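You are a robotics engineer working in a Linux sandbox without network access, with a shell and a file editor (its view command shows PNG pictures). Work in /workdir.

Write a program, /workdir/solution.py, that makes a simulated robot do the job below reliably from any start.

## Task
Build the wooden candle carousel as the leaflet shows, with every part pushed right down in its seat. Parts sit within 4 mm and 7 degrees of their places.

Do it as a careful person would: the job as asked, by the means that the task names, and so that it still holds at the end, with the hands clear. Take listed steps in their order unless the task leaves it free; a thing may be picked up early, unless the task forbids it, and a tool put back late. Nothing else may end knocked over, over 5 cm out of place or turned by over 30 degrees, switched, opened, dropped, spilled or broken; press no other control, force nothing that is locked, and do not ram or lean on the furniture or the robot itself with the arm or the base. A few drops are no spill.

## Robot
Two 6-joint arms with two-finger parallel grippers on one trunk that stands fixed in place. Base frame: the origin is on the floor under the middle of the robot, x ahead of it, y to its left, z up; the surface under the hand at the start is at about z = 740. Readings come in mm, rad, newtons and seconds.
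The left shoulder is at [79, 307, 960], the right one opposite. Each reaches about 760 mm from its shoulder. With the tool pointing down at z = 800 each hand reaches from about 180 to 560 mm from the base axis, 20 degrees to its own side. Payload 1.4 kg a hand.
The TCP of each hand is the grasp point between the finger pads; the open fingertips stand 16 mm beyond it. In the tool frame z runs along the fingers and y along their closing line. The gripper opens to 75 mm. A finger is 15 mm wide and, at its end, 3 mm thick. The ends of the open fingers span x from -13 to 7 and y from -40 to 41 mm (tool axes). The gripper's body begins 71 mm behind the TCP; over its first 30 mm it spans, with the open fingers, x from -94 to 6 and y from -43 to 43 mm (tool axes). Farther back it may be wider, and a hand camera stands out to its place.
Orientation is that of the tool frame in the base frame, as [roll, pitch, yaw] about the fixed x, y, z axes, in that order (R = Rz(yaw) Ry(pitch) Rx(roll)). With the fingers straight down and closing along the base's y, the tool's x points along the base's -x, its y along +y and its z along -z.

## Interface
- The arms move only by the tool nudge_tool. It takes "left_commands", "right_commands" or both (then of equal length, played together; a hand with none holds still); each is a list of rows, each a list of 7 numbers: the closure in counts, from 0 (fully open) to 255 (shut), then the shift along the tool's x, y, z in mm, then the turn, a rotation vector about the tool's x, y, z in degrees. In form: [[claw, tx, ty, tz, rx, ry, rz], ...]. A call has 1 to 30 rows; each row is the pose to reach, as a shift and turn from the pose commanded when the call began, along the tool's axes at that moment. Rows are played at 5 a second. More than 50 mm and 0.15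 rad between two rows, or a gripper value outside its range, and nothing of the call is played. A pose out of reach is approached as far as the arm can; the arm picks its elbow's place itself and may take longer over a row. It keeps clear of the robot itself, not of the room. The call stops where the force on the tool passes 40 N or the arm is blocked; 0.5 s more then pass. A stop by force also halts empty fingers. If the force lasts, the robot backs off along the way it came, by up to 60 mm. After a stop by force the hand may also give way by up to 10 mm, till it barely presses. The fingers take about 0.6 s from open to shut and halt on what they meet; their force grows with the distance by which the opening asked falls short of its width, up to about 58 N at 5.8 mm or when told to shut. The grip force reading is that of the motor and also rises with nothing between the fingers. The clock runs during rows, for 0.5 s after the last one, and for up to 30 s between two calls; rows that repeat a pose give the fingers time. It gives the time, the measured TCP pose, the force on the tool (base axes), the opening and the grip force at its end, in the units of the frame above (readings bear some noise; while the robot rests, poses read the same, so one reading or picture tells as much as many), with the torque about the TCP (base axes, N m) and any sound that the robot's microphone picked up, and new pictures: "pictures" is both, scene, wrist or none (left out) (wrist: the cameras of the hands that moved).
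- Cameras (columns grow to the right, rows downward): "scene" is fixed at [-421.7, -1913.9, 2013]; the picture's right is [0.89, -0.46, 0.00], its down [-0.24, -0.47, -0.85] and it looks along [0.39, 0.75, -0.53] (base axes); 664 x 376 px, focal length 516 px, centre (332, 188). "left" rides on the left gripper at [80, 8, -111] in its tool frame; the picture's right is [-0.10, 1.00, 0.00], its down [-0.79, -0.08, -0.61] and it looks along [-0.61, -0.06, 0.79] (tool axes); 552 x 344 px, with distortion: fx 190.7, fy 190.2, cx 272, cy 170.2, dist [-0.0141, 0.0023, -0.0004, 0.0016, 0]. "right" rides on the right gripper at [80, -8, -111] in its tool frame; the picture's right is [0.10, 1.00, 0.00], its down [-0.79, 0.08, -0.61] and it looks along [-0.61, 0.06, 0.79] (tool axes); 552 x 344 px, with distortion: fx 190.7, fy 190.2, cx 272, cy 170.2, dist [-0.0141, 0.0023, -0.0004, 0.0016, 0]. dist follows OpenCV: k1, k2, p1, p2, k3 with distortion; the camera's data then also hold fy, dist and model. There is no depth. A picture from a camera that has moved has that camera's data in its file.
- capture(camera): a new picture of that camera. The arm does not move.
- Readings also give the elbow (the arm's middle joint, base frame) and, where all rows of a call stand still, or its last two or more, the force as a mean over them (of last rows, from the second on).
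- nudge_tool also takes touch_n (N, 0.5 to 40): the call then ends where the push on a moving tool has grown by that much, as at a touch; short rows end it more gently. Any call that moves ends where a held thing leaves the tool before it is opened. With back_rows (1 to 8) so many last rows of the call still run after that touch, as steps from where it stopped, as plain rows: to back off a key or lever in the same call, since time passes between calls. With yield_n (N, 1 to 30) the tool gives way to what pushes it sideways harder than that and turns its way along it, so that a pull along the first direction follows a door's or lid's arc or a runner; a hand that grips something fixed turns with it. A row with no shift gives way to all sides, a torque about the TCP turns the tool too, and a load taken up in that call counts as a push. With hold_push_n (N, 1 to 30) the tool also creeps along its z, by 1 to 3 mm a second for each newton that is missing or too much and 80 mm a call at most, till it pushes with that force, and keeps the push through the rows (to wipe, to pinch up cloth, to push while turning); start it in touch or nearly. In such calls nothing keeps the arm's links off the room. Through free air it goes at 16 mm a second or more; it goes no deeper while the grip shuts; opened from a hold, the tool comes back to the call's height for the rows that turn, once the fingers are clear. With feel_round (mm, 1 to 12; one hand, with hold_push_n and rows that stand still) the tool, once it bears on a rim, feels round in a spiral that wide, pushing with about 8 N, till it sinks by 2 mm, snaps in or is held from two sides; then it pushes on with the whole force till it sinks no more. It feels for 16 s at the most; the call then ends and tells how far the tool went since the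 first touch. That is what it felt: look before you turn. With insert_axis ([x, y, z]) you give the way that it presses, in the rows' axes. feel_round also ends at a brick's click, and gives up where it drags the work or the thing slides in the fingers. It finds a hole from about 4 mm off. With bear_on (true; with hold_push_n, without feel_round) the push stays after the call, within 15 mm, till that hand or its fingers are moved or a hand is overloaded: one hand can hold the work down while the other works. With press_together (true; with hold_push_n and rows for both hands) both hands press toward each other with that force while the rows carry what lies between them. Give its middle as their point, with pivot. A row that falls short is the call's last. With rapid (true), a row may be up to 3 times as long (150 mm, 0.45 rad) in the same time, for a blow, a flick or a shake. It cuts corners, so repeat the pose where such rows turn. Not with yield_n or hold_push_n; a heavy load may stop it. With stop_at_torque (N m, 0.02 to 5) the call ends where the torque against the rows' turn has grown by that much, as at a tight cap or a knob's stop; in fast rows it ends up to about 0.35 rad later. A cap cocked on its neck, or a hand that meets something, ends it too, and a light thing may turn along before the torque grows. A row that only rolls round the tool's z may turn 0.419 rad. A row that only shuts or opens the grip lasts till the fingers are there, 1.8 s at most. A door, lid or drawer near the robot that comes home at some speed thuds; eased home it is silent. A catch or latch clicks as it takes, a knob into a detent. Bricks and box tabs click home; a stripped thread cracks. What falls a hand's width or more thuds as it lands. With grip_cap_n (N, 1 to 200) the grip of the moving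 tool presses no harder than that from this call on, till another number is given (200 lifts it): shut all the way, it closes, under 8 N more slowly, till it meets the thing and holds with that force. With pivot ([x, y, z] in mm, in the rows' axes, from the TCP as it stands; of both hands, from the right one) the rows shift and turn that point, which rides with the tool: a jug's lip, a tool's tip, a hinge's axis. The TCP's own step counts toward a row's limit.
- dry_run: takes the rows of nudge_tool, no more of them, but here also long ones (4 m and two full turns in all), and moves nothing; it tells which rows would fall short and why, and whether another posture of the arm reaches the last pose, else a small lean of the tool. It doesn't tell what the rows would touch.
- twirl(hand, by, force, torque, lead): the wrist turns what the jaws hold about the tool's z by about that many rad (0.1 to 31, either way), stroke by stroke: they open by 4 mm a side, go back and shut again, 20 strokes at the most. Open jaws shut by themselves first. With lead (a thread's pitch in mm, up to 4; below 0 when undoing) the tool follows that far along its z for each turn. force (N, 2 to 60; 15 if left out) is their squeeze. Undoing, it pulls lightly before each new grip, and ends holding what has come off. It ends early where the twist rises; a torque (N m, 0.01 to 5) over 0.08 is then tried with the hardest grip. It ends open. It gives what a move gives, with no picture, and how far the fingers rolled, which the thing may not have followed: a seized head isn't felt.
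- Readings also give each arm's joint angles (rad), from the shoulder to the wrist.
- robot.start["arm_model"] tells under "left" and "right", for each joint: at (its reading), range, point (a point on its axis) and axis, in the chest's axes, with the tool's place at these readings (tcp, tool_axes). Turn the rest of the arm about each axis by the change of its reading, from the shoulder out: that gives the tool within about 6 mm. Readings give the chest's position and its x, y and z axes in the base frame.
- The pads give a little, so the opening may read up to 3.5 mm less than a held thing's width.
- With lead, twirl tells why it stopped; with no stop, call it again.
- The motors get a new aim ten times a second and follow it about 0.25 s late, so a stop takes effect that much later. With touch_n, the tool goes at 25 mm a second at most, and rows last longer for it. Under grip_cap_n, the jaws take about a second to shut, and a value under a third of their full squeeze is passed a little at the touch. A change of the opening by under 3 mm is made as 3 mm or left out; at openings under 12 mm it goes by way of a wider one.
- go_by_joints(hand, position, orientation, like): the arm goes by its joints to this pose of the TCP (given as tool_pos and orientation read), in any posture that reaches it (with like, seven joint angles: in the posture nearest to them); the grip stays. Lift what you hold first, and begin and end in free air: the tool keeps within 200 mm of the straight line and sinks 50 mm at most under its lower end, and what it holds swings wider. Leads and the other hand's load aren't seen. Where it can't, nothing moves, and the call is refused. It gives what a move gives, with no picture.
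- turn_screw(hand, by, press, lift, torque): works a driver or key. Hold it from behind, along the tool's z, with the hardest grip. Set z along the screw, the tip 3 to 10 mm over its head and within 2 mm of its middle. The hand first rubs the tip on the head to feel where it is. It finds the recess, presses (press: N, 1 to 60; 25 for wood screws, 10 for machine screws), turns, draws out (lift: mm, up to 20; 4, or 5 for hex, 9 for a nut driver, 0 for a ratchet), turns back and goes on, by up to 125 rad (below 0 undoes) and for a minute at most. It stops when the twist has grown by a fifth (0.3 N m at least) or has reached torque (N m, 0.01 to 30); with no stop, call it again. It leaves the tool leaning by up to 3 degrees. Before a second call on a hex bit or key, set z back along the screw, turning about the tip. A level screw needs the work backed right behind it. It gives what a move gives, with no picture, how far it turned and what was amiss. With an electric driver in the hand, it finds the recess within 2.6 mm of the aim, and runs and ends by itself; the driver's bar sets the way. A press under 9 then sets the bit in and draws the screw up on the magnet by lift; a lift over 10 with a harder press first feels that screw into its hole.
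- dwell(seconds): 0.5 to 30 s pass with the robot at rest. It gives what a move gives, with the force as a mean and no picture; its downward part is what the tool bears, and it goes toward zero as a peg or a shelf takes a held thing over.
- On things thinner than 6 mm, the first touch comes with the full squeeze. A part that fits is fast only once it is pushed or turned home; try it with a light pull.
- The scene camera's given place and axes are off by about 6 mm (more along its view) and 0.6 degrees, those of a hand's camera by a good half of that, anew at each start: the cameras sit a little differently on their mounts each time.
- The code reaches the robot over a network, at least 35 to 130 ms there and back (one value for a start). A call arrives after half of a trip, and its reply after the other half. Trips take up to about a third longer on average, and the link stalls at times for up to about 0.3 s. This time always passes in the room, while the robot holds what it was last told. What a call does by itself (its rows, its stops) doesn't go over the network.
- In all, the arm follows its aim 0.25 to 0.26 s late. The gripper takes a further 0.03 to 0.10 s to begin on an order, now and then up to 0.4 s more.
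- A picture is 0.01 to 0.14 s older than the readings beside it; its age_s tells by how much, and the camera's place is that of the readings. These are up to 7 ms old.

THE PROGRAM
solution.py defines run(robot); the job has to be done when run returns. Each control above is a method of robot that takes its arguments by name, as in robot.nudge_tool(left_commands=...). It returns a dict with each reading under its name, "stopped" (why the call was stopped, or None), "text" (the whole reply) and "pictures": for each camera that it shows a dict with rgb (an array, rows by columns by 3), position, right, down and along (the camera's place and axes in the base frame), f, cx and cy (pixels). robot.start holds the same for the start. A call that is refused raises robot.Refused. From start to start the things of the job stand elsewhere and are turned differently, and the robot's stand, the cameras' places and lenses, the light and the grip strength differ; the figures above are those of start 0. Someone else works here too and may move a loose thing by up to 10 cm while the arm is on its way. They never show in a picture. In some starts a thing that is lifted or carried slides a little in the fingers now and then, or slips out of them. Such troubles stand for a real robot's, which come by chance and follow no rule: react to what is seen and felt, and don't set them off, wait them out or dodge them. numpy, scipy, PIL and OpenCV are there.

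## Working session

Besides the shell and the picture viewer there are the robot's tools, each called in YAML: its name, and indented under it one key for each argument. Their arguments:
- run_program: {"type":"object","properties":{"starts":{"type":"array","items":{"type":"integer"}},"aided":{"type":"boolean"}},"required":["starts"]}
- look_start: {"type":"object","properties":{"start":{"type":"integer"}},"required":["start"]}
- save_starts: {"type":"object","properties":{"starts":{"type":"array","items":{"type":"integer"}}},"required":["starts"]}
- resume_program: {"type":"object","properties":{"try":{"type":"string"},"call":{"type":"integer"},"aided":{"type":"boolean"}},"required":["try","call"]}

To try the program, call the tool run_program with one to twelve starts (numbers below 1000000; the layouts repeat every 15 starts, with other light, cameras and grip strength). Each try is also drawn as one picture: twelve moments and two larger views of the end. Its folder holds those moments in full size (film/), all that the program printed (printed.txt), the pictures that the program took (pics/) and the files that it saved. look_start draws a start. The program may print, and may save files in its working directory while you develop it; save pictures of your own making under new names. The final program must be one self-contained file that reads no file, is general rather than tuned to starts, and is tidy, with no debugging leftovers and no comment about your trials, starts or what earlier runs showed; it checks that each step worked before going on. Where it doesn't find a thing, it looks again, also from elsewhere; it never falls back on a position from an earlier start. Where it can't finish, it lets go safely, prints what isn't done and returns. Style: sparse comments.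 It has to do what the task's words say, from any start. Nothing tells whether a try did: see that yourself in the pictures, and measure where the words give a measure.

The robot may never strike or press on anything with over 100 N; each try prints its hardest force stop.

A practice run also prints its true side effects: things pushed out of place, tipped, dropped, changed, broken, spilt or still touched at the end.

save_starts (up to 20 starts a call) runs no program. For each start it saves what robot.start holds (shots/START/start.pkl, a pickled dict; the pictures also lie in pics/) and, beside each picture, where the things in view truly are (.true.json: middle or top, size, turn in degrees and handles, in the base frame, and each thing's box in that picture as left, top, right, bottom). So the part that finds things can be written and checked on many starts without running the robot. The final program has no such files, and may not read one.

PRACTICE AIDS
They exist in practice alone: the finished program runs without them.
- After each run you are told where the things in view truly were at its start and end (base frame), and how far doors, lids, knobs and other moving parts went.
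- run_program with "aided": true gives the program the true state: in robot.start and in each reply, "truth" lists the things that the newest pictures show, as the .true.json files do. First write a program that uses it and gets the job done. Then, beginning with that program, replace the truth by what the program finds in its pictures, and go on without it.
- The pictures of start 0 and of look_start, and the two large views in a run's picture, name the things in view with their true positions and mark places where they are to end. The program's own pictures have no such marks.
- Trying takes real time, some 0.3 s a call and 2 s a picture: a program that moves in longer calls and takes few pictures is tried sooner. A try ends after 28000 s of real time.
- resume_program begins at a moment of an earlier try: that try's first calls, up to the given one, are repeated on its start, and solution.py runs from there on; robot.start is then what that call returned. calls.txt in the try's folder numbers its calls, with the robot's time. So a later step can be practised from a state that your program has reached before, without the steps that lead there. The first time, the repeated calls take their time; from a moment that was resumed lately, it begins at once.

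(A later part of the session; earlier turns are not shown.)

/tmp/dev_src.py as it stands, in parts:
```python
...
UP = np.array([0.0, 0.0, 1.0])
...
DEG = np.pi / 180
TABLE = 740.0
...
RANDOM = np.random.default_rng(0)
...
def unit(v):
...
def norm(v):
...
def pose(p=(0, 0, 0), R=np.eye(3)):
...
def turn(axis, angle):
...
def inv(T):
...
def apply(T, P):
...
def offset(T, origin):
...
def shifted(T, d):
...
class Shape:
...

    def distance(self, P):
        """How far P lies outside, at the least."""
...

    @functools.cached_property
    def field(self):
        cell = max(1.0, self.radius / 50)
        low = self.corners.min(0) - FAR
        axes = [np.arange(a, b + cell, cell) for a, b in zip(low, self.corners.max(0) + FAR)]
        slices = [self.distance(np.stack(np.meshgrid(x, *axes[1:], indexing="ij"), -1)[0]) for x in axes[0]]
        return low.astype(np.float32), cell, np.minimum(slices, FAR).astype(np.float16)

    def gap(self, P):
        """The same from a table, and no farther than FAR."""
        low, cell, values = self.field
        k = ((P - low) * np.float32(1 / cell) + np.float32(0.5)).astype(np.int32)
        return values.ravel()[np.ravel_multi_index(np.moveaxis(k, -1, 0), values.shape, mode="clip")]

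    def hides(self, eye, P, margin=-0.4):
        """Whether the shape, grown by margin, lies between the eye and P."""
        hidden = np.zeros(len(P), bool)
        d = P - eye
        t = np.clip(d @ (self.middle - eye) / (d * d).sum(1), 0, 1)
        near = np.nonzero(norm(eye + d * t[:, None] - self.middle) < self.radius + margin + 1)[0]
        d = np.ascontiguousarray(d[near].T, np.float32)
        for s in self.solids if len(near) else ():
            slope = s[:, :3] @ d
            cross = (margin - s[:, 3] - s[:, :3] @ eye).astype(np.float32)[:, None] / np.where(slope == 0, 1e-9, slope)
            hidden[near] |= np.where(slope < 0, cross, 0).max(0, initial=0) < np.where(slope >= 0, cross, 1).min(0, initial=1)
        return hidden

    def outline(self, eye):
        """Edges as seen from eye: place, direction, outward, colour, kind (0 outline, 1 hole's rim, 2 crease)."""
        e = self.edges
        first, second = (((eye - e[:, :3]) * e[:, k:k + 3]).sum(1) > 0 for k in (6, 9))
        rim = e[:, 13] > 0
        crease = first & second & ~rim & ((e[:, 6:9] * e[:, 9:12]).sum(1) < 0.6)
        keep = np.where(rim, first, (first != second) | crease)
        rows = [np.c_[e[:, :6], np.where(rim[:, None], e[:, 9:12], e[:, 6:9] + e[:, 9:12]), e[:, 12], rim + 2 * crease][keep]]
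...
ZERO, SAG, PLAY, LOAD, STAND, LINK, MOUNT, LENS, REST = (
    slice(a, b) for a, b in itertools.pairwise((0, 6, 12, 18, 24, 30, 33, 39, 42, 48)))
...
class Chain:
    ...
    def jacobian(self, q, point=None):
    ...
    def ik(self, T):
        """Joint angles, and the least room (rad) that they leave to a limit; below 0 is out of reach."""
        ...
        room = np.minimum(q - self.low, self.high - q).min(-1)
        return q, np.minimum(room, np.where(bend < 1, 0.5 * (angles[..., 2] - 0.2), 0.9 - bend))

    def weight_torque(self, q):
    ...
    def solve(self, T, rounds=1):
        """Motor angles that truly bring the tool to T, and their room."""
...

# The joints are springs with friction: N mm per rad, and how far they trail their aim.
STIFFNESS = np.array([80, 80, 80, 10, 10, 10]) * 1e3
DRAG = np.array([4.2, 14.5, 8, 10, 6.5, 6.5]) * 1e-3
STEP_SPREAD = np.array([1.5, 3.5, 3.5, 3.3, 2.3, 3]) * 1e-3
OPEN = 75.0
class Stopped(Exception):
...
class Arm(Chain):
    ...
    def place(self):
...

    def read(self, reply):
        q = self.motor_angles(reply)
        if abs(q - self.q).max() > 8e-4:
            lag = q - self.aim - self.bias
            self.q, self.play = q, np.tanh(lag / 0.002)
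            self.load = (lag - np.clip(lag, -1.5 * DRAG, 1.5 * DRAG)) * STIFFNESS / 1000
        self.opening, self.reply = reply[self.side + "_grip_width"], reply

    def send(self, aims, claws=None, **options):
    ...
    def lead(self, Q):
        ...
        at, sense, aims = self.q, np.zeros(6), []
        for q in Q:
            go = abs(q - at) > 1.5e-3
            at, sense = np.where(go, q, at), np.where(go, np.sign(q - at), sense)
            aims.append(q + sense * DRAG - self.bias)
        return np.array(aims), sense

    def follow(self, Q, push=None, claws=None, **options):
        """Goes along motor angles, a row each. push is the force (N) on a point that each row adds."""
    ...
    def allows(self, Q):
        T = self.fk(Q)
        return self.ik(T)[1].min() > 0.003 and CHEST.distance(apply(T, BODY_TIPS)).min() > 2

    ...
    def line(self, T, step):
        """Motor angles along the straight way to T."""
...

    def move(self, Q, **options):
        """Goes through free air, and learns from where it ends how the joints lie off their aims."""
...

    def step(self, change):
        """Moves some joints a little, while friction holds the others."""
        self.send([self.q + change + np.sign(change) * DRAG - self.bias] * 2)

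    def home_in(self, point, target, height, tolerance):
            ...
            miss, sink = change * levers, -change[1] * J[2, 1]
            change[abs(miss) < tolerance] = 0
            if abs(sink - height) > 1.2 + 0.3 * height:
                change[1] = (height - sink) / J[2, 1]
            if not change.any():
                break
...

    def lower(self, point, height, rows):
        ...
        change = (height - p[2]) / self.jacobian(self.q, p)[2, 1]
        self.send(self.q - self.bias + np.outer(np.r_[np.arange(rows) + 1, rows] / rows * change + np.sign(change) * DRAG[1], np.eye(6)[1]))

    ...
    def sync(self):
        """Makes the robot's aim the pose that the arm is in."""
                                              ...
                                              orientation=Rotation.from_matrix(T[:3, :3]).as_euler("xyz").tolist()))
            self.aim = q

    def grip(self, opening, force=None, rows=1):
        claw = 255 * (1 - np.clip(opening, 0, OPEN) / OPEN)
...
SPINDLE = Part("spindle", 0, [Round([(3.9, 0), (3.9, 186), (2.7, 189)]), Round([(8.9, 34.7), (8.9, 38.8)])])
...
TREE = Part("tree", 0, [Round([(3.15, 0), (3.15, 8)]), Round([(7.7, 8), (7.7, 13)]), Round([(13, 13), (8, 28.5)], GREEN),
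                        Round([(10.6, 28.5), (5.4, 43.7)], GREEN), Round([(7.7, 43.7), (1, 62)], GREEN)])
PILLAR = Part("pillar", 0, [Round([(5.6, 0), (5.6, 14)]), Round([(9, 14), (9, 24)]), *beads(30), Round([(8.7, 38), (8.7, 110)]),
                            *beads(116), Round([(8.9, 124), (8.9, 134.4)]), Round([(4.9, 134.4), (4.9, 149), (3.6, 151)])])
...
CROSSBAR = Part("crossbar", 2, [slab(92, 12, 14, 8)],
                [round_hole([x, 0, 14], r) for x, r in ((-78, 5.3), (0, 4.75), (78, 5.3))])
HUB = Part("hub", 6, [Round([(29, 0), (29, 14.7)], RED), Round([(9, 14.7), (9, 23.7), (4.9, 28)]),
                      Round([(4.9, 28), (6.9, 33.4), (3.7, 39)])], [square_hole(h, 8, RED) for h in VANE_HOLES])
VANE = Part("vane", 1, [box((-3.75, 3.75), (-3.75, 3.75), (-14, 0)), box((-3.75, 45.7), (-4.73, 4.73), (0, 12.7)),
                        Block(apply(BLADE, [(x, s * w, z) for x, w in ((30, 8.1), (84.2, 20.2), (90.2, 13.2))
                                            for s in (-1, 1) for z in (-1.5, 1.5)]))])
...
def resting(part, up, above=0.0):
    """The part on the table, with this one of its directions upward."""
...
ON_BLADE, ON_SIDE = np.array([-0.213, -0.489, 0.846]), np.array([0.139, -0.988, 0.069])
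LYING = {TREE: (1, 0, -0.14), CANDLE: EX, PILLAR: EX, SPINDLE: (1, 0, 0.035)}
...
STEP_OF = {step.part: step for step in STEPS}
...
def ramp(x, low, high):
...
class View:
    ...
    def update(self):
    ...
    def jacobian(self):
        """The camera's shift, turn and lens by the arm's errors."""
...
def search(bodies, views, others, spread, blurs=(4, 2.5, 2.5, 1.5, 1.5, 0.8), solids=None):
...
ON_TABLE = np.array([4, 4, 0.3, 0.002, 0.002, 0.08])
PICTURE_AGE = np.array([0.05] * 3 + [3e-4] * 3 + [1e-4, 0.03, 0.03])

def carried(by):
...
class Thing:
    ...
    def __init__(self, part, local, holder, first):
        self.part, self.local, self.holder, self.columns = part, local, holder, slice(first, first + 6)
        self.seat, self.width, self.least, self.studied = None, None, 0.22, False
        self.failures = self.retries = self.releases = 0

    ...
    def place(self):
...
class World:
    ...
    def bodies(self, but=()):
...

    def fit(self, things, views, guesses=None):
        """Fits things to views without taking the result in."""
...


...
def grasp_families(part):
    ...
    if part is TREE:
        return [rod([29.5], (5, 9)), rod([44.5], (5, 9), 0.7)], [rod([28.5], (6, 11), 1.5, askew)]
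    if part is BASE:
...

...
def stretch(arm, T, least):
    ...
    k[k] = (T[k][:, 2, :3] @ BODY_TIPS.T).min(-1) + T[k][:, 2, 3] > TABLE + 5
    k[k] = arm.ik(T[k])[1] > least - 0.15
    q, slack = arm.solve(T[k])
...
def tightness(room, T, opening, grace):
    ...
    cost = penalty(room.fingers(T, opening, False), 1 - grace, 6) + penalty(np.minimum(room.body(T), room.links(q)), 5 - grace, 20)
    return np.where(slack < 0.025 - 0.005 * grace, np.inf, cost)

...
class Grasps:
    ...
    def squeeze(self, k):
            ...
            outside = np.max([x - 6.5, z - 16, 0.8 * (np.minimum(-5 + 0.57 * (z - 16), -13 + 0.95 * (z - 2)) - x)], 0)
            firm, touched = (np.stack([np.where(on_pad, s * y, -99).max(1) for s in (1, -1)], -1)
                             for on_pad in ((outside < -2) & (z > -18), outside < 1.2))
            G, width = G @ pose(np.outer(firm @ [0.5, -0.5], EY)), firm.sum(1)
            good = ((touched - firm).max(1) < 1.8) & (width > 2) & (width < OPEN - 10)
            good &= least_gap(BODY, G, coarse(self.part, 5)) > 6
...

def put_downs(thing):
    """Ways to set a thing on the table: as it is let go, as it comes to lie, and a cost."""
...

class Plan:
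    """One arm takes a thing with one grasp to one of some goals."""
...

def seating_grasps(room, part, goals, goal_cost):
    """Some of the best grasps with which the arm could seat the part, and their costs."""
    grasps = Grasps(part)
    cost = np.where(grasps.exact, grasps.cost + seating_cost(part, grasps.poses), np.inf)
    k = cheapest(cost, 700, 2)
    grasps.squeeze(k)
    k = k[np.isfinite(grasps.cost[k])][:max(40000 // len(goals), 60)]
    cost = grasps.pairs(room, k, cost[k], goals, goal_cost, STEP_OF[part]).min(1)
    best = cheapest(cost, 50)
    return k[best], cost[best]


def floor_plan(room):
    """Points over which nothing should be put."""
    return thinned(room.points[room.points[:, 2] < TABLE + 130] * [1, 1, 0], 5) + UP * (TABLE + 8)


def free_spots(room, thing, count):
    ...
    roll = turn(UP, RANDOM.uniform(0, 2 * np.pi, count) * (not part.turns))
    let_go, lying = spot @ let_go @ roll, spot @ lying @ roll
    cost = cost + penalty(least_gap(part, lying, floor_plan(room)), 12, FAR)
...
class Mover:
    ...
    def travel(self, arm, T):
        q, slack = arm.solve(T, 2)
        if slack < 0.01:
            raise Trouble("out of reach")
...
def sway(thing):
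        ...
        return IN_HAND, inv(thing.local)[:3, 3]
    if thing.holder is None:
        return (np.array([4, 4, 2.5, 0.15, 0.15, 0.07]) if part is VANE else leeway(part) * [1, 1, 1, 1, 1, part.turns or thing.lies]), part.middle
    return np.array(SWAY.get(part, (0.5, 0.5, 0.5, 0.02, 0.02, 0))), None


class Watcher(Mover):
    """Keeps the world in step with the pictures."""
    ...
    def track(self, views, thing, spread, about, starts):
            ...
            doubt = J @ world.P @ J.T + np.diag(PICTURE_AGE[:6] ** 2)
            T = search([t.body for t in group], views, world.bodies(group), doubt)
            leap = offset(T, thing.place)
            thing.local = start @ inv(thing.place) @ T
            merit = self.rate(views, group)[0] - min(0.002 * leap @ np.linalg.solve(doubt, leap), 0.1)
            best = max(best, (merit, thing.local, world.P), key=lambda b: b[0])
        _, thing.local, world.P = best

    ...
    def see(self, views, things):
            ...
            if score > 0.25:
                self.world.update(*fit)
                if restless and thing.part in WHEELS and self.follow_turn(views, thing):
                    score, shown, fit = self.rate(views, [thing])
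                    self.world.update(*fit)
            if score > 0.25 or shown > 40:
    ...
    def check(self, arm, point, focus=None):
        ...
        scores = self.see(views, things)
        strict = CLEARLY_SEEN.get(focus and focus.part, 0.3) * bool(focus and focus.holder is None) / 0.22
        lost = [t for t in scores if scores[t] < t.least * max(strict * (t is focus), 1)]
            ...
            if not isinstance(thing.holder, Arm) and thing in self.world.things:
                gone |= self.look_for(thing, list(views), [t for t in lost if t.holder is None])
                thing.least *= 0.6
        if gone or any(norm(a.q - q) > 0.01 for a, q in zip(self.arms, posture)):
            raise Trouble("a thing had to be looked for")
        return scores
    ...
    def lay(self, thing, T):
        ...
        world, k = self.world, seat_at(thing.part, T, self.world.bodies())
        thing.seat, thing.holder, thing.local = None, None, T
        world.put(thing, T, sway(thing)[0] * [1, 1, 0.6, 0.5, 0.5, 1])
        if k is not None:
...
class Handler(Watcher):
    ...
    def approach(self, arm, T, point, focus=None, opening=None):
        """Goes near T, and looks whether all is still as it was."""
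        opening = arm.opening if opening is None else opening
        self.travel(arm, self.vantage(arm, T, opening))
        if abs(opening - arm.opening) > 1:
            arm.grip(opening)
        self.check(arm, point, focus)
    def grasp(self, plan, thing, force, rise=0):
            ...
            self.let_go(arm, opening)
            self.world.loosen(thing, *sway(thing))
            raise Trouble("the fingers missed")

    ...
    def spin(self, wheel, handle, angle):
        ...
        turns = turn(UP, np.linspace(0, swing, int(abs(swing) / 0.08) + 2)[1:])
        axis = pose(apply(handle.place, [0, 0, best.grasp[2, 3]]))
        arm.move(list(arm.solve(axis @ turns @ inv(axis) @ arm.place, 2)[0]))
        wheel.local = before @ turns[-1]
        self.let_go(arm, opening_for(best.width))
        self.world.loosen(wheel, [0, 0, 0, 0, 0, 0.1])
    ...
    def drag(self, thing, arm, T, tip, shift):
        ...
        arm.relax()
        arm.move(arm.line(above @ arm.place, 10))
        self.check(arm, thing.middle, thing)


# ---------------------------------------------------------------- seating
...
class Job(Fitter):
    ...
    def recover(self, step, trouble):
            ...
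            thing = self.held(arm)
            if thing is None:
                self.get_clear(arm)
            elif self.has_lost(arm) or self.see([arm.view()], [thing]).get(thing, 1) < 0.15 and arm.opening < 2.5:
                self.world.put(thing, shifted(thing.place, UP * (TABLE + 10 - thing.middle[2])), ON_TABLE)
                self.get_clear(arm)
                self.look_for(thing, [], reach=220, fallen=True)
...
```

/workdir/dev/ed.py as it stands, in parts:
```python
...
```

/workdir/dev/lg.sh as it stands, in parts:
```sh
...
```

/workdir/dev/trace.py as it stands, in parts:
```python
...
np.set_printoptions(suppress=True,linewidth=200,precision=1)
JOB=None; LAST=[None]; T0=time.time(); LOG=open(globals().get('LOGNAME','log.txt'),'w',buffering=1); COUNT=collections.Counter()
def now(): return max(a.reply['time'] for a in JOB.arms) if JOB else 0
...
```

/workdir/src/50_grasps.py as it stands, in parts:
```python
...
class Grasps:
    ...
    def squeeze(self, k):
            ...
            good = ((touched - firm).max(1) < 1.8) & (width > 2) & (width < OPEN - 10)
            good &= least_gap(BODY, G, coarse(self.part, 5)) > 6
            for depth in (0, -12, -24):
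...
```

```bash
cd /workdir; export OMP_NUM_THREADS=1 OPENBLAS_NUM_THREADS=1; cat > /tmp/t7.py <<'E'
import numpy as np
np.set_printoptions(suppress=True,precision=2,linewidth=220)
L=[l.split() for l in open('runs/035_start6/sends.txt')]
for i,p in enumerate(L):
    if p[3]=='follow' and i+1<len(L) and L[i+1][3]=='build_':
        for p in L[i:i+4]:
            v=np.array(p[4:],float); print(p[1:4],'q0',v[:6]*57.3,'cmd',(v[12:18]-v[:6])*57.3,'lag',(v[18:24]-v[12:18])*57.3,v[30:])
E
python3 /tmp/t7.py
```

```text
['189.9', '11', 'follow'] q0 [ 9.9  52.41 33.79 82.11 88.83 -1.3 ] cmd [-18.31 -49.92  75.5  -17.58   1.45   1.27] lag [ 0.17  0.31  1.51 -1.33 -0.26  0.1 ] [-1.2 -0.4 -1.8]
['190.9', '2', 'build_'] q0 [ -8.25   2.8  110.8   63.2   90.03   0.07] cmd [ 0.    0.98  0.    0.56  0.   -1.22] lag [-0.05 -0.82  1.59 -0.37 -0.01  0.06] [-3.5 -0.5 -1.9]
['191.9', '2', 'build_'] q0 [ -8.29   2.96 112.39  63.39  90.01  -1.09] cmd [ 0.   -1.19  0.51  0.    1.    0.98] lag [ 0.17  0.81  0.99 -0.28 -0.31 -0.01] [-0.6  0.1 -3.2]
['193.0', '2', 'build_'] q0 [ -8.12   2.57 113.9   63.11  90.7   -0.12] cmd [0.58 0.   0.   0.99 0.   0.68] lag [-0.31  0.06 -0.08 -0.48 -0.1  -0.6 ] [ 1.   1.5 -0.3]
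['238.4', '9', 'follow'] q0 [ -9.5    2.68 112.69  64.12  90.4   -0.29] cmd [ 13.83  17.4  -15.41 -34.24  -1.     0.08] lag [-0.51 -0.56  0.43  1.16 -0.01 -0.42] [-4.1 -0.2 -0.5]
['239.4', '2', 'build_'] q0 [ 3.82 19.51 97.72 31.04 89.39 -0.62] cmd [-0.38  0.    0.    0.56  0.73 -0.69] lag [ 0.12 -0.03  0.1  -0.3  -0.5   0.01] [-0.2 -0.5 -0.7]
['240.5', '2', 'build_'] q0 [ 3.55 19.49 97.82 31.3  89.62 -1.31] cmd [-0.84  1.16 -1.4  -1.67 -0.6   0.  ] lag [ 0.04 -0.66  0.31  0.94  0.3   0.03] [-0.9 -0.2  0.7]
['241.5', '2', 'build_'] q0 [ 2.75 19.99 96.73 30.57 89.33 -1.28] cmd [ 0.   -1.65  1.04  0.    0.39 -1.  ] lag [-0.04  0.91 -0.45 -0.25 -0.32  0.47] [ 4.1 -0.6 -0.8]
['287.1', '10', 'follow'] q0 [ 4.21 19.43 99.17 32.02 89.18 -0.43] cmd [-17.82  20.07 -22.23 -16.29   1.38   0.91] lag [ 0.01 -1.18  1.82 -0.04 -0.03 -0.08] [-5.3 -1.6 -0.5]
['288.3', '2', 'build_'] q0 [-13.6   38.31  78.76  15.69  90.54   0.4 ] cmd [-0.63 -1.34  0.   -1.62 -1.04  0.  ] lag [0.03 1.03 0.64 0.32 0.41 0.08] [ 0.6 -0.7 -0.1]
['289.3', '2', 'build_'] q0 [-14.2   37.99  79.4   14.39  89.91   0.49] cmd [0.   0.   1.57 0.95 0.   0.57] lag [ 0.04 -0.22  0.44 -0.43  0.08 -0.27] [3.5 1.4 0.2]
['290.3', '2', 'build_'] q0 [-14.16  37.77  81.41  14.91  89.99   0.79] cmd [ 0.3  -1.69 -0.84  1.74  1.29 -0.94] lag [-0.23  1.01  0.83 -0.85 -0.7   0.31] [ 0.6 -0.6 -1.8]
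['337.8', '18', 'follow'] q0 [-13.61  39.53  77.28  15.16  90.32   1.2 ] cmd [ 47.04 -57.03  58.31   4.28  -1.97  -2.38] lag [-0.47  0.29 -1.18  0.13 -0.82 -0.73] [ 2.1 -1.3 -0.4]
['338.8', '2', 'build_'] q0 [ 32.96 -17.21 134.41  19.57  87.53  -1.91] cmd [ 0.   -1.    0.68  1.61  0.    0.  ] lag [-0.2   0.3  -0.63  0.12 -0.04 -0.1 ] [ 0.6 -0.1 -0.1]
['339.8', '2', 'build_'] q0 [ 32.77 -17.91 134.46  21.3   87.48  -2.02] cmd [ 0.53  0.   -1.4   0.   -0.72  0.  ] lag [-0.43 -0.1   0.85  0.11 -0.03  0.11] [-0.8  0.1 -1.4]
['340.8', '2', 'build_'] q0 [ 32.88 -18.   133.9   21.41  86.73  -1.91] cmd [ 0.    0.    0.   -0.96 -0.98  1.1 ] lag [-0.18  0.06 -0.04  0.95  0.07 -0.52] [-0.4  0.   0. ]
```

```bash
cd /workdir; export OMP_NUM_THREADS=1 OPENBLAS_NUM_THREADS=1; cat > /tmp/t8.py <<'E'
exec(open('/workdir/dev/ck.py').read())
j=load('runs/035_start6/ck001.pkl'); a=j.arms[0]; np.set_printoptions(precision=3)
L=[l.split() for l in open('runs/035_start6/sends.txt')]
D0=np.array([4.2,4.5,9,10,6.5,6])*1e-3; D1=np.array([0,1.25,0,0,0,0])*1e-3
def run(gain,keep,gs=0,big=0):
    b=np.zeros(6); s=np.ones(6); E=[]
    for p in L:
        v=np.array(p[4:],float); q0,aim,q=v[:6],v[12:18],v[18:24]
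        D=(D0+D1*abs(a.weight_torque(q)))*s
        pred=np.clip(q0,aim+b-D,aim+b+D)
        if p[3]=='build_': E.append(np.where(pred!=q0,q-pred,np.nan))
        mv=abs(q-q0)>2e-3
        sg=np.where(mv,np.sign(q-q0),np.sign(aim+b-q)); e=q-(aim+b-sg*D); use=mv|(abs(q-aim-b)>D)
        g=gain+big*ramp(abs(e),0.006,0.015)
        b=keep*(b+use*g*e); s=s-gs*use*sg*np.clip(e/D,-.5,.5)
    return np.sqrt(np.nanmean(np.array(E)**2,0))/DEG,np.nanmedian(abs(np.array(E)),0)/DEG,s
for g,k,gs,big in ((0,1,0,0),(.1,1,0,0),(.25,1,0,0),(.5,1,0,0),(.25,.8,0,0),(.5,.8,0,0),(.1,1,0,.6),(.1,.9,0,.6),(.15,.95,.03,.6)): print(g,k,gs,big,*run(g,k,gs,big))
E
python3 /tmp/t8.py
```

```text
0 1 0 0 [0.135 0.245 0.296 0.327 0.18  0.159] [0.111 0.171 0.177 0.241 0.118 0.111] [1. 1. 1. 1. 1. 1.]
0.1 1 0 0 [0.136 0.231 0.347 0.272 0.184 0.158] [0.095 0.155 0.216 0.182 0.115 0.103] [1. 1. 1. 1. 1. 1.]
0.25 1 0 0 [0.128 0.218 0.321 0.286 0.189 0.166] [0.092 0.133 0.175 0.189 0.111 0.116] [1. 1. 1. 1. 1. 1.]
0.5 1 0 0 [0.134 0.238 0.327 0.31  0.209 0.18 ] [0.099 0.148 0.186 0.205 0.141 0.11 ] [1. 1. 1. 1. 1. 1.]
0.25 0.8 0 0 [0.121 0.216 0.294 0.286 0.177 0.156] [0.086 0.147 0.174 0.212 0.122 0.107] [1. 1. 1. 1. 1. 1.]
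0.5 0.8 0 0 [0.12  0.222 0.284 0.29  0.187 0.165] [0.078 0.143 0.167 0.192 0.128 0.103] [1. 1. 1. 1. 1. 1.]
0.1 1 0 0.6 [0.133 0.263 0.344 0.344 0.219 0.199] [0.087 0.156 0.187 0.23  0.121 0.122] [1. 1. 1. 1. 1. 1.]
0.1 0.9 0 0.6 [0.124 0.243 0.293 0.321 0.195 0.173] [0.081 0.149 0.162 0.213 0.119 0.103] [1. 1. 1. 1. 1. 1.]
0.15 0.95 0.03 0.6 [0.128 0.262 0.334 0.337 0.21  0.186] [0.088 0.176 0.18  0.22  0.131 0.11 ] [0.773 0.816 0.882 0.742 0.92  0.891]
```

```bash
cd /workdir; export OMP_NUM_THREADS=1 OPENBLAS_NUM_THREADS=1; cp -r src /tmp/src_bak4; cat dev/ed.py; cat > /tmp/e1.py <<'E'
exec(open('/workdir/dev/ed.py').read())
sub('10','''        return q, np.minimum(room, np.where(bend < 1, 0.5 * (angles[..., 2] - 0.2), 0.9 - bend))''',
'''        straightest = 0.4 + abs(self.error[ZERO][3])
        return q, np.minimum(room, 0.5 * (angles[..., 2] - straightest) - np.maximum(bend - 1, 0))''')
sub('12','''# The joints are springs with friction: N mm per rad, and how far they trail their aim.''',
'''# The joints are springs with friction: N mm per rad, and how far they trail their aim, bare and for each N m.''')
sub('12','''DRAG = np.array([4.2, 14.5, 8, 10, 6.5, 6.5]) * 1e-3''','''DRAG = np.array([4.2, 4.6, 4, 9, 6.5, 6.2]) * 1e-3
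DRAG_BY_LOAD = np.array([0, 1.35, 0.8, 1.5, 0, 0]) * 1e-3''')
sub('12','''    def read(self, reply):''','''    def drag(self, q):
        return DRAG + DRAG_BY_LOAD * abs(self.weight_torque(q))

    def read(self, reply):''')
sub('12','''            lag = q - self.aim - self.bias
''','''            lag, band = q - self.aim - self.bias, 1.5 * self.drag(q)
''')
sub('12','np.clip(lag, -1.5 * DRAG, 1.5 * DRAG)','np.clip(lag, -band, band)')
sub('12','''        for q in Q:
            go''','''        for q, drag in zip(Q, self.drag(np.array(Q))):
            go''')
sub('12','q + sense * DRAG - self.bias','q + sense * drag - self.bias')
sub('12','''        return self.ik(T)[1].min() > 0.003 and''','''        return self.ik(T)[1].min() > 0.003 - 0.1 * (Q[:, 2].min() < 0.6) and''')
cut('12','    def move(self, Q, **options):','    def step(self','''    def move(self, Q):
        """Goes through free air, and learns from where it ends how the joints lie off their aims."""
        start = self.q
        sense = self.follow([*Q, Q[-1]])
        miss = self.q - Q[-1]
        if abs(miss).max() > 0.1:
            raise Stopped("the arm fell short")
        if abs(miss).max() > 0.024:
            #D note("  resync", self.side, miss / DEG, self.q / DEG)
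            self.sync()
            self.follow([Q[-1]] * 3)
        else:
            sure = (abs(Q[-1] - start) > 0.02) & (sense == np.sign(Q[-1] - start))
            self.bias = np.clip(self.bias + sure * (0.25 * np.clip(miss, -0.01, 0.01) - 0.1 * self.bias), -0.009, 0.009)

''')
sub('12','np.sign(change) * DRAG - self.bias] * 2)','np.sign(change) * self.drag(self.q) - self.bias] * 2)')
sub('12','''            change[abs(miss) < tolerance] = 0
''','''            change[abs(miss) < tolerance] = 0
            if height and sink < 0.35 * height:
                change[:] = 0
''')
sub('12','''        self.send(self.q - self.bias + np.outer(np.r_[np.arange(rows) + 1, rows] / rows * change + np.sign(change) * DRAG[1], np.eye(6)[1]))''',
'''        turns = np.r_[np.arange(rows) + 1, rows] / rows * change + np.sign(change) * self.drag(self.q)[1]
        self.send(self.q - self.bias + np.outer(turns, np.eye(6)[1]))''')
sub('12','''            self.aim = q

    def grip''','''            self.aim, self.bias, self.load = q, np.zeros(6), np.zeros(6)

    def grip''')
# grasps
sub('50','rod([44.5], (5, 9), 0.7)','rod([44], [11.5], 1.2)')
sub('50','arm.ik(T[k])[1] > least - 0.15','arm.ik(T[k])[1] > least - 0.3')
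sub('50','slack < 0.025 - 0.005 * grace','slack < 0.032 - 0.004 * grace')
sub('50','''            firm, touched = (np.stack([np.where(on_pad, s * y, -99).max(1) for s in (1, -1)], -1)
                             for on_pad in ((outside < -2) & (z > -18), outside < 1.2))
''','''            pad = (outside < -2) & (z > -18)
            firm, touched = (np.stack([np.where(on, s * y, -99).max(1) for s in (1, -1)], -1) for on in (pad, outside < 1.2))
            bearing = np.stack([pad & (s * y > firm[:, j, None] - 0.8) for j, s in enumerate((1, -1))])
            low, high = (np.stack([np.where(bearing, s * u, -99).max(2) * s for u in (x, z)], -1) for s in (-1, 1))
            askew = norm(np.maximum(low.max(0) - high.min(0), 0))
''')
sub('50','''& (width < OPEN - 10)''','''& (width < OPEN - 10) & (askew < 0.3 * width + 1)''')
sub('64','if slack < 0.01:','if slack < 0.003:')
# put-downs
cut('55','def put_downs(thing):','class Plan:','''@functools.cache
def mass_centre(part):
    P = RANDOM.uniform(part.corners.min(0), part.corners.max(0), (30000, 3))
    return P[part.distance(P) < 0].mean(0)


def toppled(part, T):
    """Where the part comes to lie on the table when it is let go at T."""
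    levers, up = mass_centre(part) - part.corners, T[2, :3]
    for step in np.r_[[0.015] * 300, [0.003] * 60]:
        lever = levers[np.argmax(levers @ up)]
        up = unit(up - step * unit(lever - up * (lever @ up)))
    up, foot = T[:3, :3] @ up, pose(apply(T, part.corners[np.argmax(levers @ T[2, :3])]))
    T = foot @ turn(unit(np.cross(up, UP)), np.arccos(min(up[2], 1))) @ inv(foot) @ T
    return shifted(T, UP * (TABLE - apply(T, part.corners)[:, 2].min()))


@functools.cache
def rests(part):
    """Good ways to set a part on the table: as it is let go, as it comes to lie, and a cost."""
    if part is VANE:
        return [(resting(part, ON_BLADE + t * (ON_SIDE - ON_BLADE), 3 * t), resting(part, ON_BLADE), 3 * t) for t in (0, 0.15, 0.3)]
    ups = [(UP, 0)] * (part not in (PILLAR, SPINDLE)) + [(LYING.get(part), 1)] * (part in LYING)
    return [(resting(part, up), resting(part, up), cost) for up, cost in ups]


def put_downs(thing):
    """The good ways, and that of letting the thing go as it is."""
    as_it_is = resting(thing.part, thing.place[2, :3])
    lying = toppled(thing.part, as_it_is)
    return 3 * rests(thing.part) + [(shifted(as_it_is, UP * above), lying, 9 + above / 4) for above in (2, 10)]


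''')
cut('55','def seating_grasps(','def floor_plan(','''def seating_grasps(room, part, goals, goal_cost):
    """Some of the best grasps with which the arm could take the part from the table and seat it, and their costs."""
    grasps, found = Grasps(part), []
    for _, lying, _ in rests(part)[:1 if part is VANE else 2]:
        T = lying @ grasps.poses
        handy = grasps.exact & (room.fingertips(T, 25) > 0.5) & (apply(T, BODY_TIPS)[..., 2].min(-1) > TABLE + 6)
        k = cheapest(np.where(handy, grasps.cost + seating_cost(part, grasps.poses), np.inf), 500, 2)
        grasps.squeeze(k)
        k = k[np.isfinite(grasps.cost[k])][:max(25000 // len(goals), 40)]
        cost = grasps.pairs(room, k, grasps.cost[k] + seating_cost(part, grasps.poses[k]), goals, goal_cost, STEP_OF[part]).min(1)
        best = cheapest(cost, 32)
        found.append((k[best], cost[best]))
    return (np.concatenate(c) for c in zip(*found))


''')
sub('55','let_go, lying = spot @ let_go @ roll, spot @ lying @ roll','let_go, lying = spot @ let_go @ roll, spot @ lying')
# world
sub('40','''    def fit(self, things''','''    def ground(self, thing):
        """Takes in that a loose thing lies neither in the table nor in the air."""
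        for _ in range(3):
            P = apply(thing.place, thing.part.corners)
            foot = P[P[:, 2].argmin()]
            if foot[2] > TABLE - 2 and is_supported(*thing.body, self.bodies([thing])):
                return
            self.update(carried(foot - thing.place[:3, 3])[2:3] @ self.jacobian(thing), np.eye(1), TABLE - foot[2:])

    def fit(self, things''')
sub('66','''            T = search([t.body for t in group], views, world.bodies(group), doubt)
            leap = offset(T, thing.place)
            thing.local = start @ inv(thing.place) @ T
            merit = self.rate(views, group)[0] - min(0.002 * leap @ np.linalg.solve(doubt, leap), 0.1)
            best = max(best, (merit, thing.local, world.P), key=lambda b: b[0])
''','''            T = search([t.body for t in group], views, world.bodies(group), doubt, solids=None if thing.holder else [])
            leap, far = offset(T, thing.place), ramp(norm(apply(T, thing.part.middle) - thing.middle), 6, 25)
            thing.local = start @ inv(thing.place) @ T
            score = self.rate(views, group)[0]
            if score > 0.2 + 0.25 * far and (not isinstance(thing.holder, Arm) or is_between_pads(thing)):
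                merit = score - min(0.002 * leap @ np.linalg.solve(doubt, leap), 0.1)
                best = max(best, (merit, thing.local, world.P), key=lambda b: b[0])
''')
sub('66','''class Watcher(Mover):''','''def is_between_pads(thing):
    pads = np.array([(x, 0, z) for x in (-10, -3, 4) for z in range(-16, 17, 4)])
    return thing.part.distance(apply(inv(thing.local), pads)).min() < 1


class Watcher(Mover):''')
sub('66','''                self.world.update(*fit)
                if restless and''','''                self.world.update(*fit)
                if thing.holder is None:
                    self.world.ground(thing)
                if restless and''')
sub('66','''                gone |= self.look_for(thing, list(views), [t for t in lost if t.holder is None])
                thing.least *= 0.6
''','''                thing.least *= 0.6
                gone |= self.look_for(thing, list(views), [t for t in lost if t.holder is None])
''')
sub('66','''        thing.seat, thing.holder, thing.local = None, None, T
''','''        thing.seat, thing.holder, thing.local, thing.least = None, None, T, LEAST_SEEN
''')
sub('40','''self.seat, self.width, self.least, self.studied = None, None, 0.22, False''','''self.seat, self.width, self.least, self.studied = None, None, LEAST_SEEN, False''')
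sub('40','''PICTURE_AGE =''','''LEAST_SEEN = 0.22
PICTURE_AGE =''')
sub('66','''is None) / 0.22''','''is None) / LEAST_SEEN''')
# handling
sub('70','''        opening = arm.opening if opening is None else opening
        self.travel(arm, self.vantage(arm, T, opening))
        if abs(opening - arm.opening) > 1:
''','''        self.travel(arm, self.vantage(arm, T, arm.opening if opening is None else opening))
        if opening is not None and abs(opening - arm.opening) > 1:
''')
sub('70','''            self.world.loosen(thing, *sway(thing))
            raise Trouble("the fingers missed")''','''            if thing.holder is None:
                self.study(thing)
            else:
                self.world.loosen(thing, *sway(thing))
            raise Trouble("the fingers missed")''')
sub('70','''        axis = pose(apply(handle.place, [0, 0, best.grasp[2, 3]]))
        arm.move(list(arm.solve(axis @ turns @ inv(axis) @ arm.place, 2)[0]))
        wheel.local = before @ turns[-1]
''','''        axis, start = pose(apply(handle.place, [0, 0, best.grasp[2, 3]])), arm.place
        try:
            arm.move(list(arm.solve(axis @ turns @ inv(axis) @ start, 2)[0]))
        except Stopped:
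            arm.sync()
        wheel.local = before @ turn(UP, offset(arm.place, start)[5])
''')
sub('70','''        arm.move(arm.line(above @ arm.place, 10))
        self.check(arm, thing.middle, thing)''','''        arm.move(arm.line(above @ arm.place, 10))
        self.get_clear(arm)
        arm.grip(45)
        self.study(thing)''')
sub('80','''            if thing is None:
                self.get_clear(arm)
''','''            if thing is None:
                if arm.claw == 255 and arm.opening > 2:
                    self.let_go(arm, opening_for(arm.opening))
                self.get_clear(arm)
''')
E
python3 /tmp/e1.py; cat > /tmp/t9.py <<'E'
exec(open('/workdir/dev/ck.py').read()); np.set_printoptions(precision=2)
print(mass_centre(VANE))
for t in np.arange(-0.6,1.01,.1): print(round(t,1),toppled(VANE,resting(VANE,ON_BLADE+t*(ON_SIDE-ON_BLADE)))[2,:3])
for p,u in ((TREE,(.2,0,1)),(TREE,(.1,0,1)),(TREE,(1,0,0)),(PILLAR,(.3,0,1)),(HUB,(.5,0,1)),(CROSSBAR,(0,.5,1)),(SPINDLE,(1,0,0))): T=toppled(p,resting(p,u)); print(p.name,u,T[2,:3],apply(T,p.middle))
for p in STEP_OF:
    g=Grasps(p); k=np.arange(len(g.cost))[::3]; g.squeeze(k); ok=np.isfinite(g.cost[k]); print(p.name,len(k),(ok&g.exact[k]).sum(),(ok&~g.exact[k]).sum(),np.unique(g.width[k][ok].round()))
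E
python3 /tmp/t9.py
```

```text
[39.46  0.01  5.85]
-0.6 [-0.21 -0.49  0.85]
-0.5 [-0.21 -0.49  0.85]
-0.4 [-0.22 -0.49  0.85]
-0.3 [-0.22 -0.49  0.85]
-0.2 [-0.21 -0.49  0.85]
-0.1 [-0.22 -0.49  0.85]
-0.0 [-0.21 -0.49  0.85]
0.1 [-0.21 -0.49  0.85]
0.2 [-0.2  -0.53  0.82]
0.3 [-0.19 -0.57  0.8 ]
0.4 [-0.18 -0.61  0.77]
0.5 [-0.05 -0.84  0.54]
0.6 [-0.01 -0.89  0.46]
0.7 [ 0.11 -0.98  0.14]
0.8 [ 0.14 -0.99  0.07]
0.9 [ 0.14 -0.99  0.07]
1.0 [ 0.14 -0.99  0.07]
tree (0.2, 0, 1) [ 0.97 -0.19 -0.16] [-27.23   5.38 749.88]
tree (0.1, 0, 1) [0. 0. 1.] [  3.09  -0.04 771.  ]
tree (1, 0, 0) [ 0.97  0.19 -0.16] [ -1.81  -2.24 749.88]
pillar (0.3, 0, 1) [ 1. -0.  0.] [-58.98   0.   749.06]
hub (0.5, 0, 1) [ 0. -0.  1.] [ 11.77   0.03 759.53]
crossbar (0, 0.5, 1) [0. 0. 1.] [ -0.01   4.42 747.11]
spindle (1, 0, 0) [ 1.   -0.   -0.04] [ -0.28   0.   747.19]
spindle 4992 2550 480 [ 7.  8.  9. 10.]
turntable 1824 212 536 [24.]
tree 2688 1139 650 [15. 18. 20. 21. 22. 23. 24. 25. 26. 27.]
pillar 4992 2770 672 [17. 18. 19. 20. 21.]
candle 4992 3456 644 [13. 14. 15. 16. 17.]
crossbar 8448 582 3898 [24. 25. 26. 27. 28. 29. 30. 31.]
hub 4608 888 2008 [14. 15. 16. 17. 18. 40. 41. 42. 44. 49. 50. 52. 53. 55. 56. 57. 58. 59.]
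vane 7360 82 2083 [ 3.  9. 11. 12. 13. 14. 15. 16. 17. 18. 19. 20. 21. 22. 23. 24. 25. 26. 27. 28. 29. 30. 31. 32. 33. 34. 38. 39. 40.]
```

```bash
cd /workdir; export OMP_NUM_THREADS=1 OPENBLAS_NUM_THREADS=1; cat > /tmp/e2.py <<'E'
exec(open('/workdir/dev/ed.py').read())
sub('50','(askew < 0.3 * width + 1)','(askew < np.minimum(0.3 * width + 1, 6))')
sub('55','''    levers, up = mass_centre(part) - part.corners, T[2, :3]
    for step in np.r_[[0.015] * 300, [0.003] * 60]:
        lever = levers[np.argmax(levers @ up)]
        up = unit(up - step * unit(lever - up * (lever @ up)))
''','''    levers, up, speed = mass_centre(part) - part.corners, T[2, :3], 0
    for step in np.linspace(0.006, 0, 1200):
        lever = levers[np.argmax(levers @ up)]
        speed = 0.8 * speed + step * unit(lever - up * (lever @ up))
        up = unit(up - speed)
''')
E
python3 /tmp/e2.py; python3 /tmp/t9.py | grep -v "^-0\|spindle\|candle\|crossbar"; W=170 sh dev/lg.sh 034:4 1040 1130 'see#\|home_in' | head -60
```

```text
[39.46  0.01  5.85]
0.1 [-0.21 -0.49  0.85]
0.2 [-0.21 -0.49  0.85]
0.3 [-0.21 -0.49  0.85]
0.4 [-0.21 -0.49  0.85]
0.5 [-0.19 -0.57  0.8 ]
0.6 [-0.   -0.9   0.43]
0.7 [ 0.14 -0.99  0.07]
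0.8 [ 0.14 -0.99  0.07]
0.9 [ 0.14 -0.99  0.07]
1.0 [ 0.14 -0.99  0.07]
tree (0.2, 0, 1) [ 0.97  0.19 -0.16] [-27.63  -5.43 749.88]
tree (0.1, 0, 1) [ 0. -0.  1.] [  3.1   0.  771. ]
tree (1, 0, 0) [ 0.97  0.19 -0.16] [ -1.81  -2.23 749.88]
pillar (0.3, 0, 1) [1. 0. 0.] [-59.    -0.   748.91]
hub (0.5, 0, 1) [-0. -0.  1.] [ 11.78   0.   759.5 ]
turntable 1824 212 536 [24.]
tree 2688 1139 358 [15. 18. 20. 21. 22. 23. 24. 25. 26. 27.]
pillar 4992 2770 648 [17. 18. 19. 20. 21.]
hub 4608 888 1884 [14. 15. 16. 17. 18. 40. 41. 42. 52. 53. 55. 56. 57. 58. 59.]
vane 7360 82 1852 [ 3.  9. 11. 12. 13. 14. 15. 16. 17. 18. 19. 20. 21. 22. 23. 24. 25. 26. 27. 28. 29. 30. 31. 32. 33. 34. 38. 39. 40.]
1049.5 at grasp [-0. 0.1 0.8 -0. 0.1 -0.1]
1051.9 width 23.0 of 24.0
1053.7 in hand [1.2 0.1 0.5 0.5 -0. -0.2] 23.0
1053.7 seat crossbar [336.1 -184.2 879.6] 0.1
1060.9 lookout 4167 50 c4.2 hid 0.0 d256 el19 az-87
1078.3 homed [-1.1 -0.8 5.8] [-0.2 0.2 0.3] Fz -0.1 w 23.0
1078.3 seen [-1. -1.5 5.6] [-0.3 0.3 0.2] Fz -0.1 w 23.0
1088.2 homed [-0.8 -1.3 5.8] [-0.3 0.2 0.3] Fz -0.3 w 23.0
1089.7 sunk [-1.9 -1.4 -3.7] [-1.1 2. 0.3] Fz 0.9 w 23.0
1091.1 sunk [-2. -1.5 -7.8] [-1.4 2.7 0.3] Fz 0.9 w 23.0
1092.1 entered? [-1.2 -1.6 -7.9] [-1.2 2.8 0.4] Fz -0.0 w 23.0
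1097.4 homed [0.6 0.7 3.8] [-0.1 -0.1 -0.] Fz 0.1 w 23.0
1097.4 seen [0.5 0.8 4.] [-0.1 -0.2 0.1] Fz 0.1 w 23.0
1099.2 homed [0.8 0.4 3.8] [-0.1 -0.2 0.1] Fz -0.1 w 23.0
1100.6 sunk [2.1 -0. -0.6] [-0.6 0.2 -0.1] Fz 1.7 w 23.0
1102.0 sunk [6.6 1.4 -1.6] [-0.6 -0.3 -0.3] Fz 2.1 w 23.0
1103.0 entered? [2.5 0.6 -0.3] [-0.6 -1.3 -0.7] Fz 0.6 w 23.0
1115.4 homed [0.8 -0.2 5.2] [-0.1 -0.1 0.3] Fz -0.5 w 23.0
1115.4 seen [4.9 1.6 5.] [-0.3 -0.1 0.9] Fz -0.5 w 23.0
1125.3 homed [1. 0.2 3.3] [-0.6 0.7 1.1] Fz -0.4 w 23.0
1125.3 seen [1.1 0.2 3.1] [-0.6 0.7 0.9] Fz -0.4 w 23.0
```

```bash
cd /workdir; export OMP_NUM_THREADS=1 OPENBLAS_NUM_THREADS=1; W=130 sh dev/lg.sh 034:4 1126 1262 'see#\|home_in' | head -70; echo; W=130 sh dev/lg.sh 034:8 985 1170 'see#\|home_in\|homed' | head -60; cat > /tmp/t10.py <<'E'
exec(open('/workdir/dev/ck.py').read()); np.set_printoptions(precision=2)
g=Grasps(HUB); k=np.arange(len(g.cost)); g.squeeze(k); k=k[np.isfinite(g.cost)&(g.width>30)&(g.width<56)]
for i in k[::len(k)//8]: print(i,g.width[i].round(),g.poses[i,:3,3],g.poses[i,:3,1],g.poses[i,:3,2])
E
python3 /tmp/t10.py
```

```text
38 56.0 [ 9.75  0.   24.27] [0. 1. 0.] [-0.97  0.   -0.26]
4713 41.0 [-10.05   9.51  28.22] [-0.45  0.78 -0.42] [ 0.88  0.32 -0.35]
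5699 55.0 [-3.51  2.03 33.54] [-0.5  -0.87  0.  ] [ 0.86 -0.5   0.13]
6294 42.0 [ 6.94 13.14 29.24] [-0.23 -0.88  0.42] [-0.76 -0.11 -0.64]
6829 40.0 [-9.44 -8.59 26.43] [0.45 0.78 0.42] [ 0.83 -0.54  0.12]
7873 42.0 [12.53  8.6  30.61] [ 0.78  0.45 -0.42] [-0.3  -0.32 -0.9 ]
8819 52.0 [ 7.08  6.88 31.76] [-0.71  0.71  0.  ] [-0.7  -0.7   0.13]
10084 40.0 [-16.38   4.71  35.5 ] [ 0.91 -0.    0.42] [ 0.37 -0.5  -0.78]
11481 40.0 [-5.07 16.28 31.24] [ 0.23  0.88 -0.42] [ 0.85 -0.4  -0.35]
```

```bash
cd /workdir; export OMP_NUM_THREADS=1 OPENBLAS_NUM_THREADS=1; cat > /tmp/e3.py <<'E'
exec(open('/workdir/dev/ed.py').read())
sub('50','''            good &= least_gap(BODY''','''            if self.part is HUB:
                good &= (width < 20) | (width > 57)  # by the knob or by the disc, not by both
            good &= least_gap(BODY''')
E
python3 /tmp/e3.py; sed -i "s#open(globals().get('LOGNAME','log.txt'),'w'#open(globals().get('LOGNAME','log.txt'),'a'#" dev/trace.py; W=130 sh dev/lg.sh 034:4 1126 1262 'see#\|home_in\|homed' | head -50; echo; W=130 sh dev/lg.sh 034:8 985 1170 'see#\|home_in\|homed' | head -50
```

```text
1131.5 sunk [0.7 -1.2 -0.8] [-0.9 1.3 0.8] Fz 1.8 w 23.0
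1132.9 sunk [2.8 0. -1.1] [-0.8 1.1 1.] Fz 2.6 w 23.0
1134.0 entered? [0.8 0.8 -0.5] [-0.9 0.9 1.2] Fz 0.2 w 23.0
1146.2 seen [1.6 0. 2.7] [-0.1 0.2 0.2] Fz 0.4 w 23.0
1153.4 sunk [-0.8 -0.1 -0.9] [-0.5 0.8 -0.1] Fz 2.1 w 23.0
1154.9 sunk [2.2 0.7 -1.2] [-0.3 0.6 -0.2] Fz 2.9 w 23.0
1156.1 entered? [-0.2 0.2 -0.3] [-0.6 0. -0.3] Fz 0.3 w 23.0
1165.0 seen [3. 1.6 5.] [-0.1 -0.1 0.4] Fz 0.1 w 23.0
1174.8 seen [0.3 -0.5 3.6] [-0.3 0.6 0.3] Fz 0.3 w 23.0
1186.2 sunk [1. -0. -1.] [-0.9 1.2 0.4] Fz 1.9 w 23.0
1187.7 sunk [5.2 1.2 -0.9] [-0.7 0.9 0.3] Fz 3.0 w 23.0
1188.7 entered? [0.7 1.4 0.1] [-0.8 0.7 0.4] Fz 0.1 w 23.0
1193.6 seen [4. 1.8 2.1] [-0.2 0.4 0.4] Fz -0.3 w 23.0
1196.4 seen [1.2 -0. 4.1] [-0.3 0.7 0.2] Fz -0.9 w 23.0
1199.5 sunk [1.5 1.9 -0.4] [-0.7 1.3 0.3] Fz 2.5 w 23.0
1200.9 sunk [6. 3. -0.4] [-0.7 0.9 0.2] Fz 3.5 w 23.0
1202.0 entered? [1.2 2.2 0.2] [-0.8 0.6 -0.1] Fz 0.4 w 23.0
1204.9 seen [4.6 2.7 6.] [0.1 0.1 0.6] Fz 2.2 w 23.0
1208.6 seen [0.9 0.2 4.] [-0.3 1.1 0.7] Fz 0.1 w 23.0
1210.8 sunk [-0.1 -2.1 -3.4] [-0.8 2.2 0.6] Fz 1.1 w 23.0
1212.2 sunk [-1. -2.7 -9.9] [-1.1 3.2 0.6] Fz 0.6 w 23.0
1213.2 entered? [-0. -2. -9.7] [-1.2 3.2 0.6] Fz 0.1 w 23.0
1216.9 seen [0.9 0.4 5.9] [0.4 -0. -0.1] Fz 0.2 w 23.0
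1222.2 sunk [1.8 1.8 -2.] [-0.1 1.2 -0.2] Fz 1.9 w 23.0
1223.6 sunk [5.7 2.1 -4.8] [-0.3 1. -0.4] Fz 2.7 w 23.0
1224.6 entered? [5.3 2.5 -8.3] [-0.8 -1. -0.3] Fz -0.0 w 23.0
1226.9 pressed [0.4 -0.2 -0.6] [0.1 0. -0.] Fz 7.7 w 23.0
1227.9 eased [1.4 -0.3 -0.] [0. -0. 0.1] Fz 0.4 w 23.0
1232.7 released [1.3 0.2 -0.5] [-1.1 0.2 -0.1] Fz -4.3 w 40.9
1232.7 ## ck 15 cpu 199 real 2385 rss 239 349
1232.7 direct left c1.2 w18 at [-5. 5. 34.] tilt 38->37 from [631. 174. 740.] to [335. -184. 911.]
1232.7 grasp hub left c1.2 w18 at [-5. 5. 34.] tilt 38->37 from [631. 174. 740.] to [335. -184. 911.]
1255.5 at grasp [-0. -0.5 0.3 -0.2 0.3 -0.2]
1257.9 width 16.5 of 18.0
1259.5 in hand [0.8 -1.1 1.1 -0.5 -0. 0.1] 16.5
1259.5 seat hub [335.4 -184. 911.1] 0.0

 985.4 lookout 4246 47 c5.7 hid 0.0 d275 el20 az-108
 995.5 seen [-0.3 -1.7 6.3] [0.8 -9. -1.2] Fz 0.5 w 23.0
1002.0 seen [0.6 -0.9 3.5] [-0.1 -0.5 0.4] Fz 0.5 w 23.0
1012.6 sunk [-0.4 1. -1.5] [-0.9 0.6 0.3] Fz 0.8 w 23.0
1014.0 sunk [-0.6 2. -8.] [-1.7 1.4 0.3] Fz 0.7 w 23.0
1015.0 entered? [0.3 1.3 -8.2] [-1.7 1.1 0.4] Fz -0.2 w 23.0
1025.5 seen [-0.5 -1.5 3.9] [0. -0.4 0.2] Fz -0.6 w 23.0
1036.2 sunk [-1.5 -0.1 -0.2] [-0.7 0.4 0.3] Fz 1.4 w 23.0
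1037.7 sunk [-7. 0.6 -0.5] [-2. 0.9 0.] Fz 1.7 w 23.0
1038.6 entered? [-1.7 -0.2 0.1] [-2.2 0.5 0.8] Fz 0.9 w 23.0
1046.2 seen [-3.5 0.6 4.8] [-1.1 -0.2 0.2] Fz -0.3 w 23.0
1051.6 seen [0.2 -0.2 2.6] [0.1 -0.1 -0.1] Fz -0.2 w 23.0
1053.7 sunk [-1.4 1.3 -0.3] [-0.8 0.5 -0.] Fz 1.2 w 23.0
1055.0 sunk [-6.1 1.5 -0.4] [-2.7 0.6 0.3] Fz 3.4 w 23.0
1056.0 entered? [0.1 1.3 0.4] [-2.7 0.7 0.3] Fz 0.5 w 23.0
1060.8 seen [-5.2 1. 6.4] [-0.4 -0.5 -0.1] Fz -0.3 w 23.0
1070.0 seen [-0.6 -0.5 4.1] [0.9 -0.6 -0.3] Fz -0.5 w 23.0
1080.5 sunk [-0.4 0.4 -3.4] [0.8 0.3 -0.4] Fz 0.7 w 23.0
1081.9 sunk [-0.5 1.2 -7.2] [0.3 0.9 -0.4] Fz 1.0 w 23.0
1082.8 entered? [-1.2 -0.3 -7.4] [0.3 1. -0.] Fz -0.5 w 23.0
1087.3 seen [-0.5 -0.3 3.5] [-0.1 -0.2 0.2] Fz -0.1 w 23.0
1090.3 sunk [-0.7 -0.2 -1.] [-0.5 0.3 0.1] Fz 1.0 w 23.0
1091.6 sunk [-0.3 0. -1.5] [-0.5 0.3 0.2] Fz 1.4 w 23.0
1092.6 entered? [-1.4 -0.9 0.8] [0.5 0.2 0.1] Fz -0.8 w 23.0
1096.3 seen [0.1 -0.9 4.5] [0.5 0.4 0.1] Fz 0.5 w 23.0
1107.0 sunk [-1.5 -1.4 -0.3] [0.1 1. -0.1] Fz 0.2 w 23.0
1108.3 sunk [0.3 -0.1 -1.5] [-0. 1.2 0.2] Fz 2.0 w 23.0
1109.3 entered? [-0.5 -0.3 1.1] [1.2 0.8 0.1] Fz 0.1 w 23.0
1120.7 seen [-0.7 -1.1 3.3] [0.1 0.2 -0.] Fz -1.3 w 23.0
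1131.4 sunk [-1.4 1.4 -3.6] [-0.2 1.2 -0.1] Fz 0.6 w 23.0
1132.7 sunk [-2.3 1.7 -6.2] [-0.7 1.4 0.] Fz 1.0 w 23.0
1133.7 entered? [-0.9 1.6 -5.7] [-0.6 1.2 0.1] Fz 0.0 w 23.0
1135.9 pressed [-1.8 -0.2 -0.8] [-0. 0.1 -0.1] Fz 2.4 w 23.0
1136.8 eased [-2.5 -0.2 -0.] [-0. -0.5 -0.1] Fz 0.0 w 23.0
1141.2 released [-1. 0. -0.2] [0.1 -1.1 -0.3] Fz -1.2 w 41.2
1141.2 ## ck 17 cpu 197 real 2151 rss 241 349
1141.2 direct left c1.2 w18 at [-5. 0. 35.] tilt 30->30 from [579. 387. 740.] to [330. -67. 912.]
1141.2 grasp hub left c1.2 w18 at [-5. 0. 35.] tilt 30->30 from [579. 387. 740.] to [330. -67. 912.]
1163.9 at grasp [0.9 0.1 1.1 -0.3 -0.4 -0.1]
1166.2 width 16.8 of 18.0
1167.8 in hand [1.3 0. 0.4 -0.2 -1.2 0.4] 16.8
1167.8 seat hub [330. -66.6 911.9] 0.0
```

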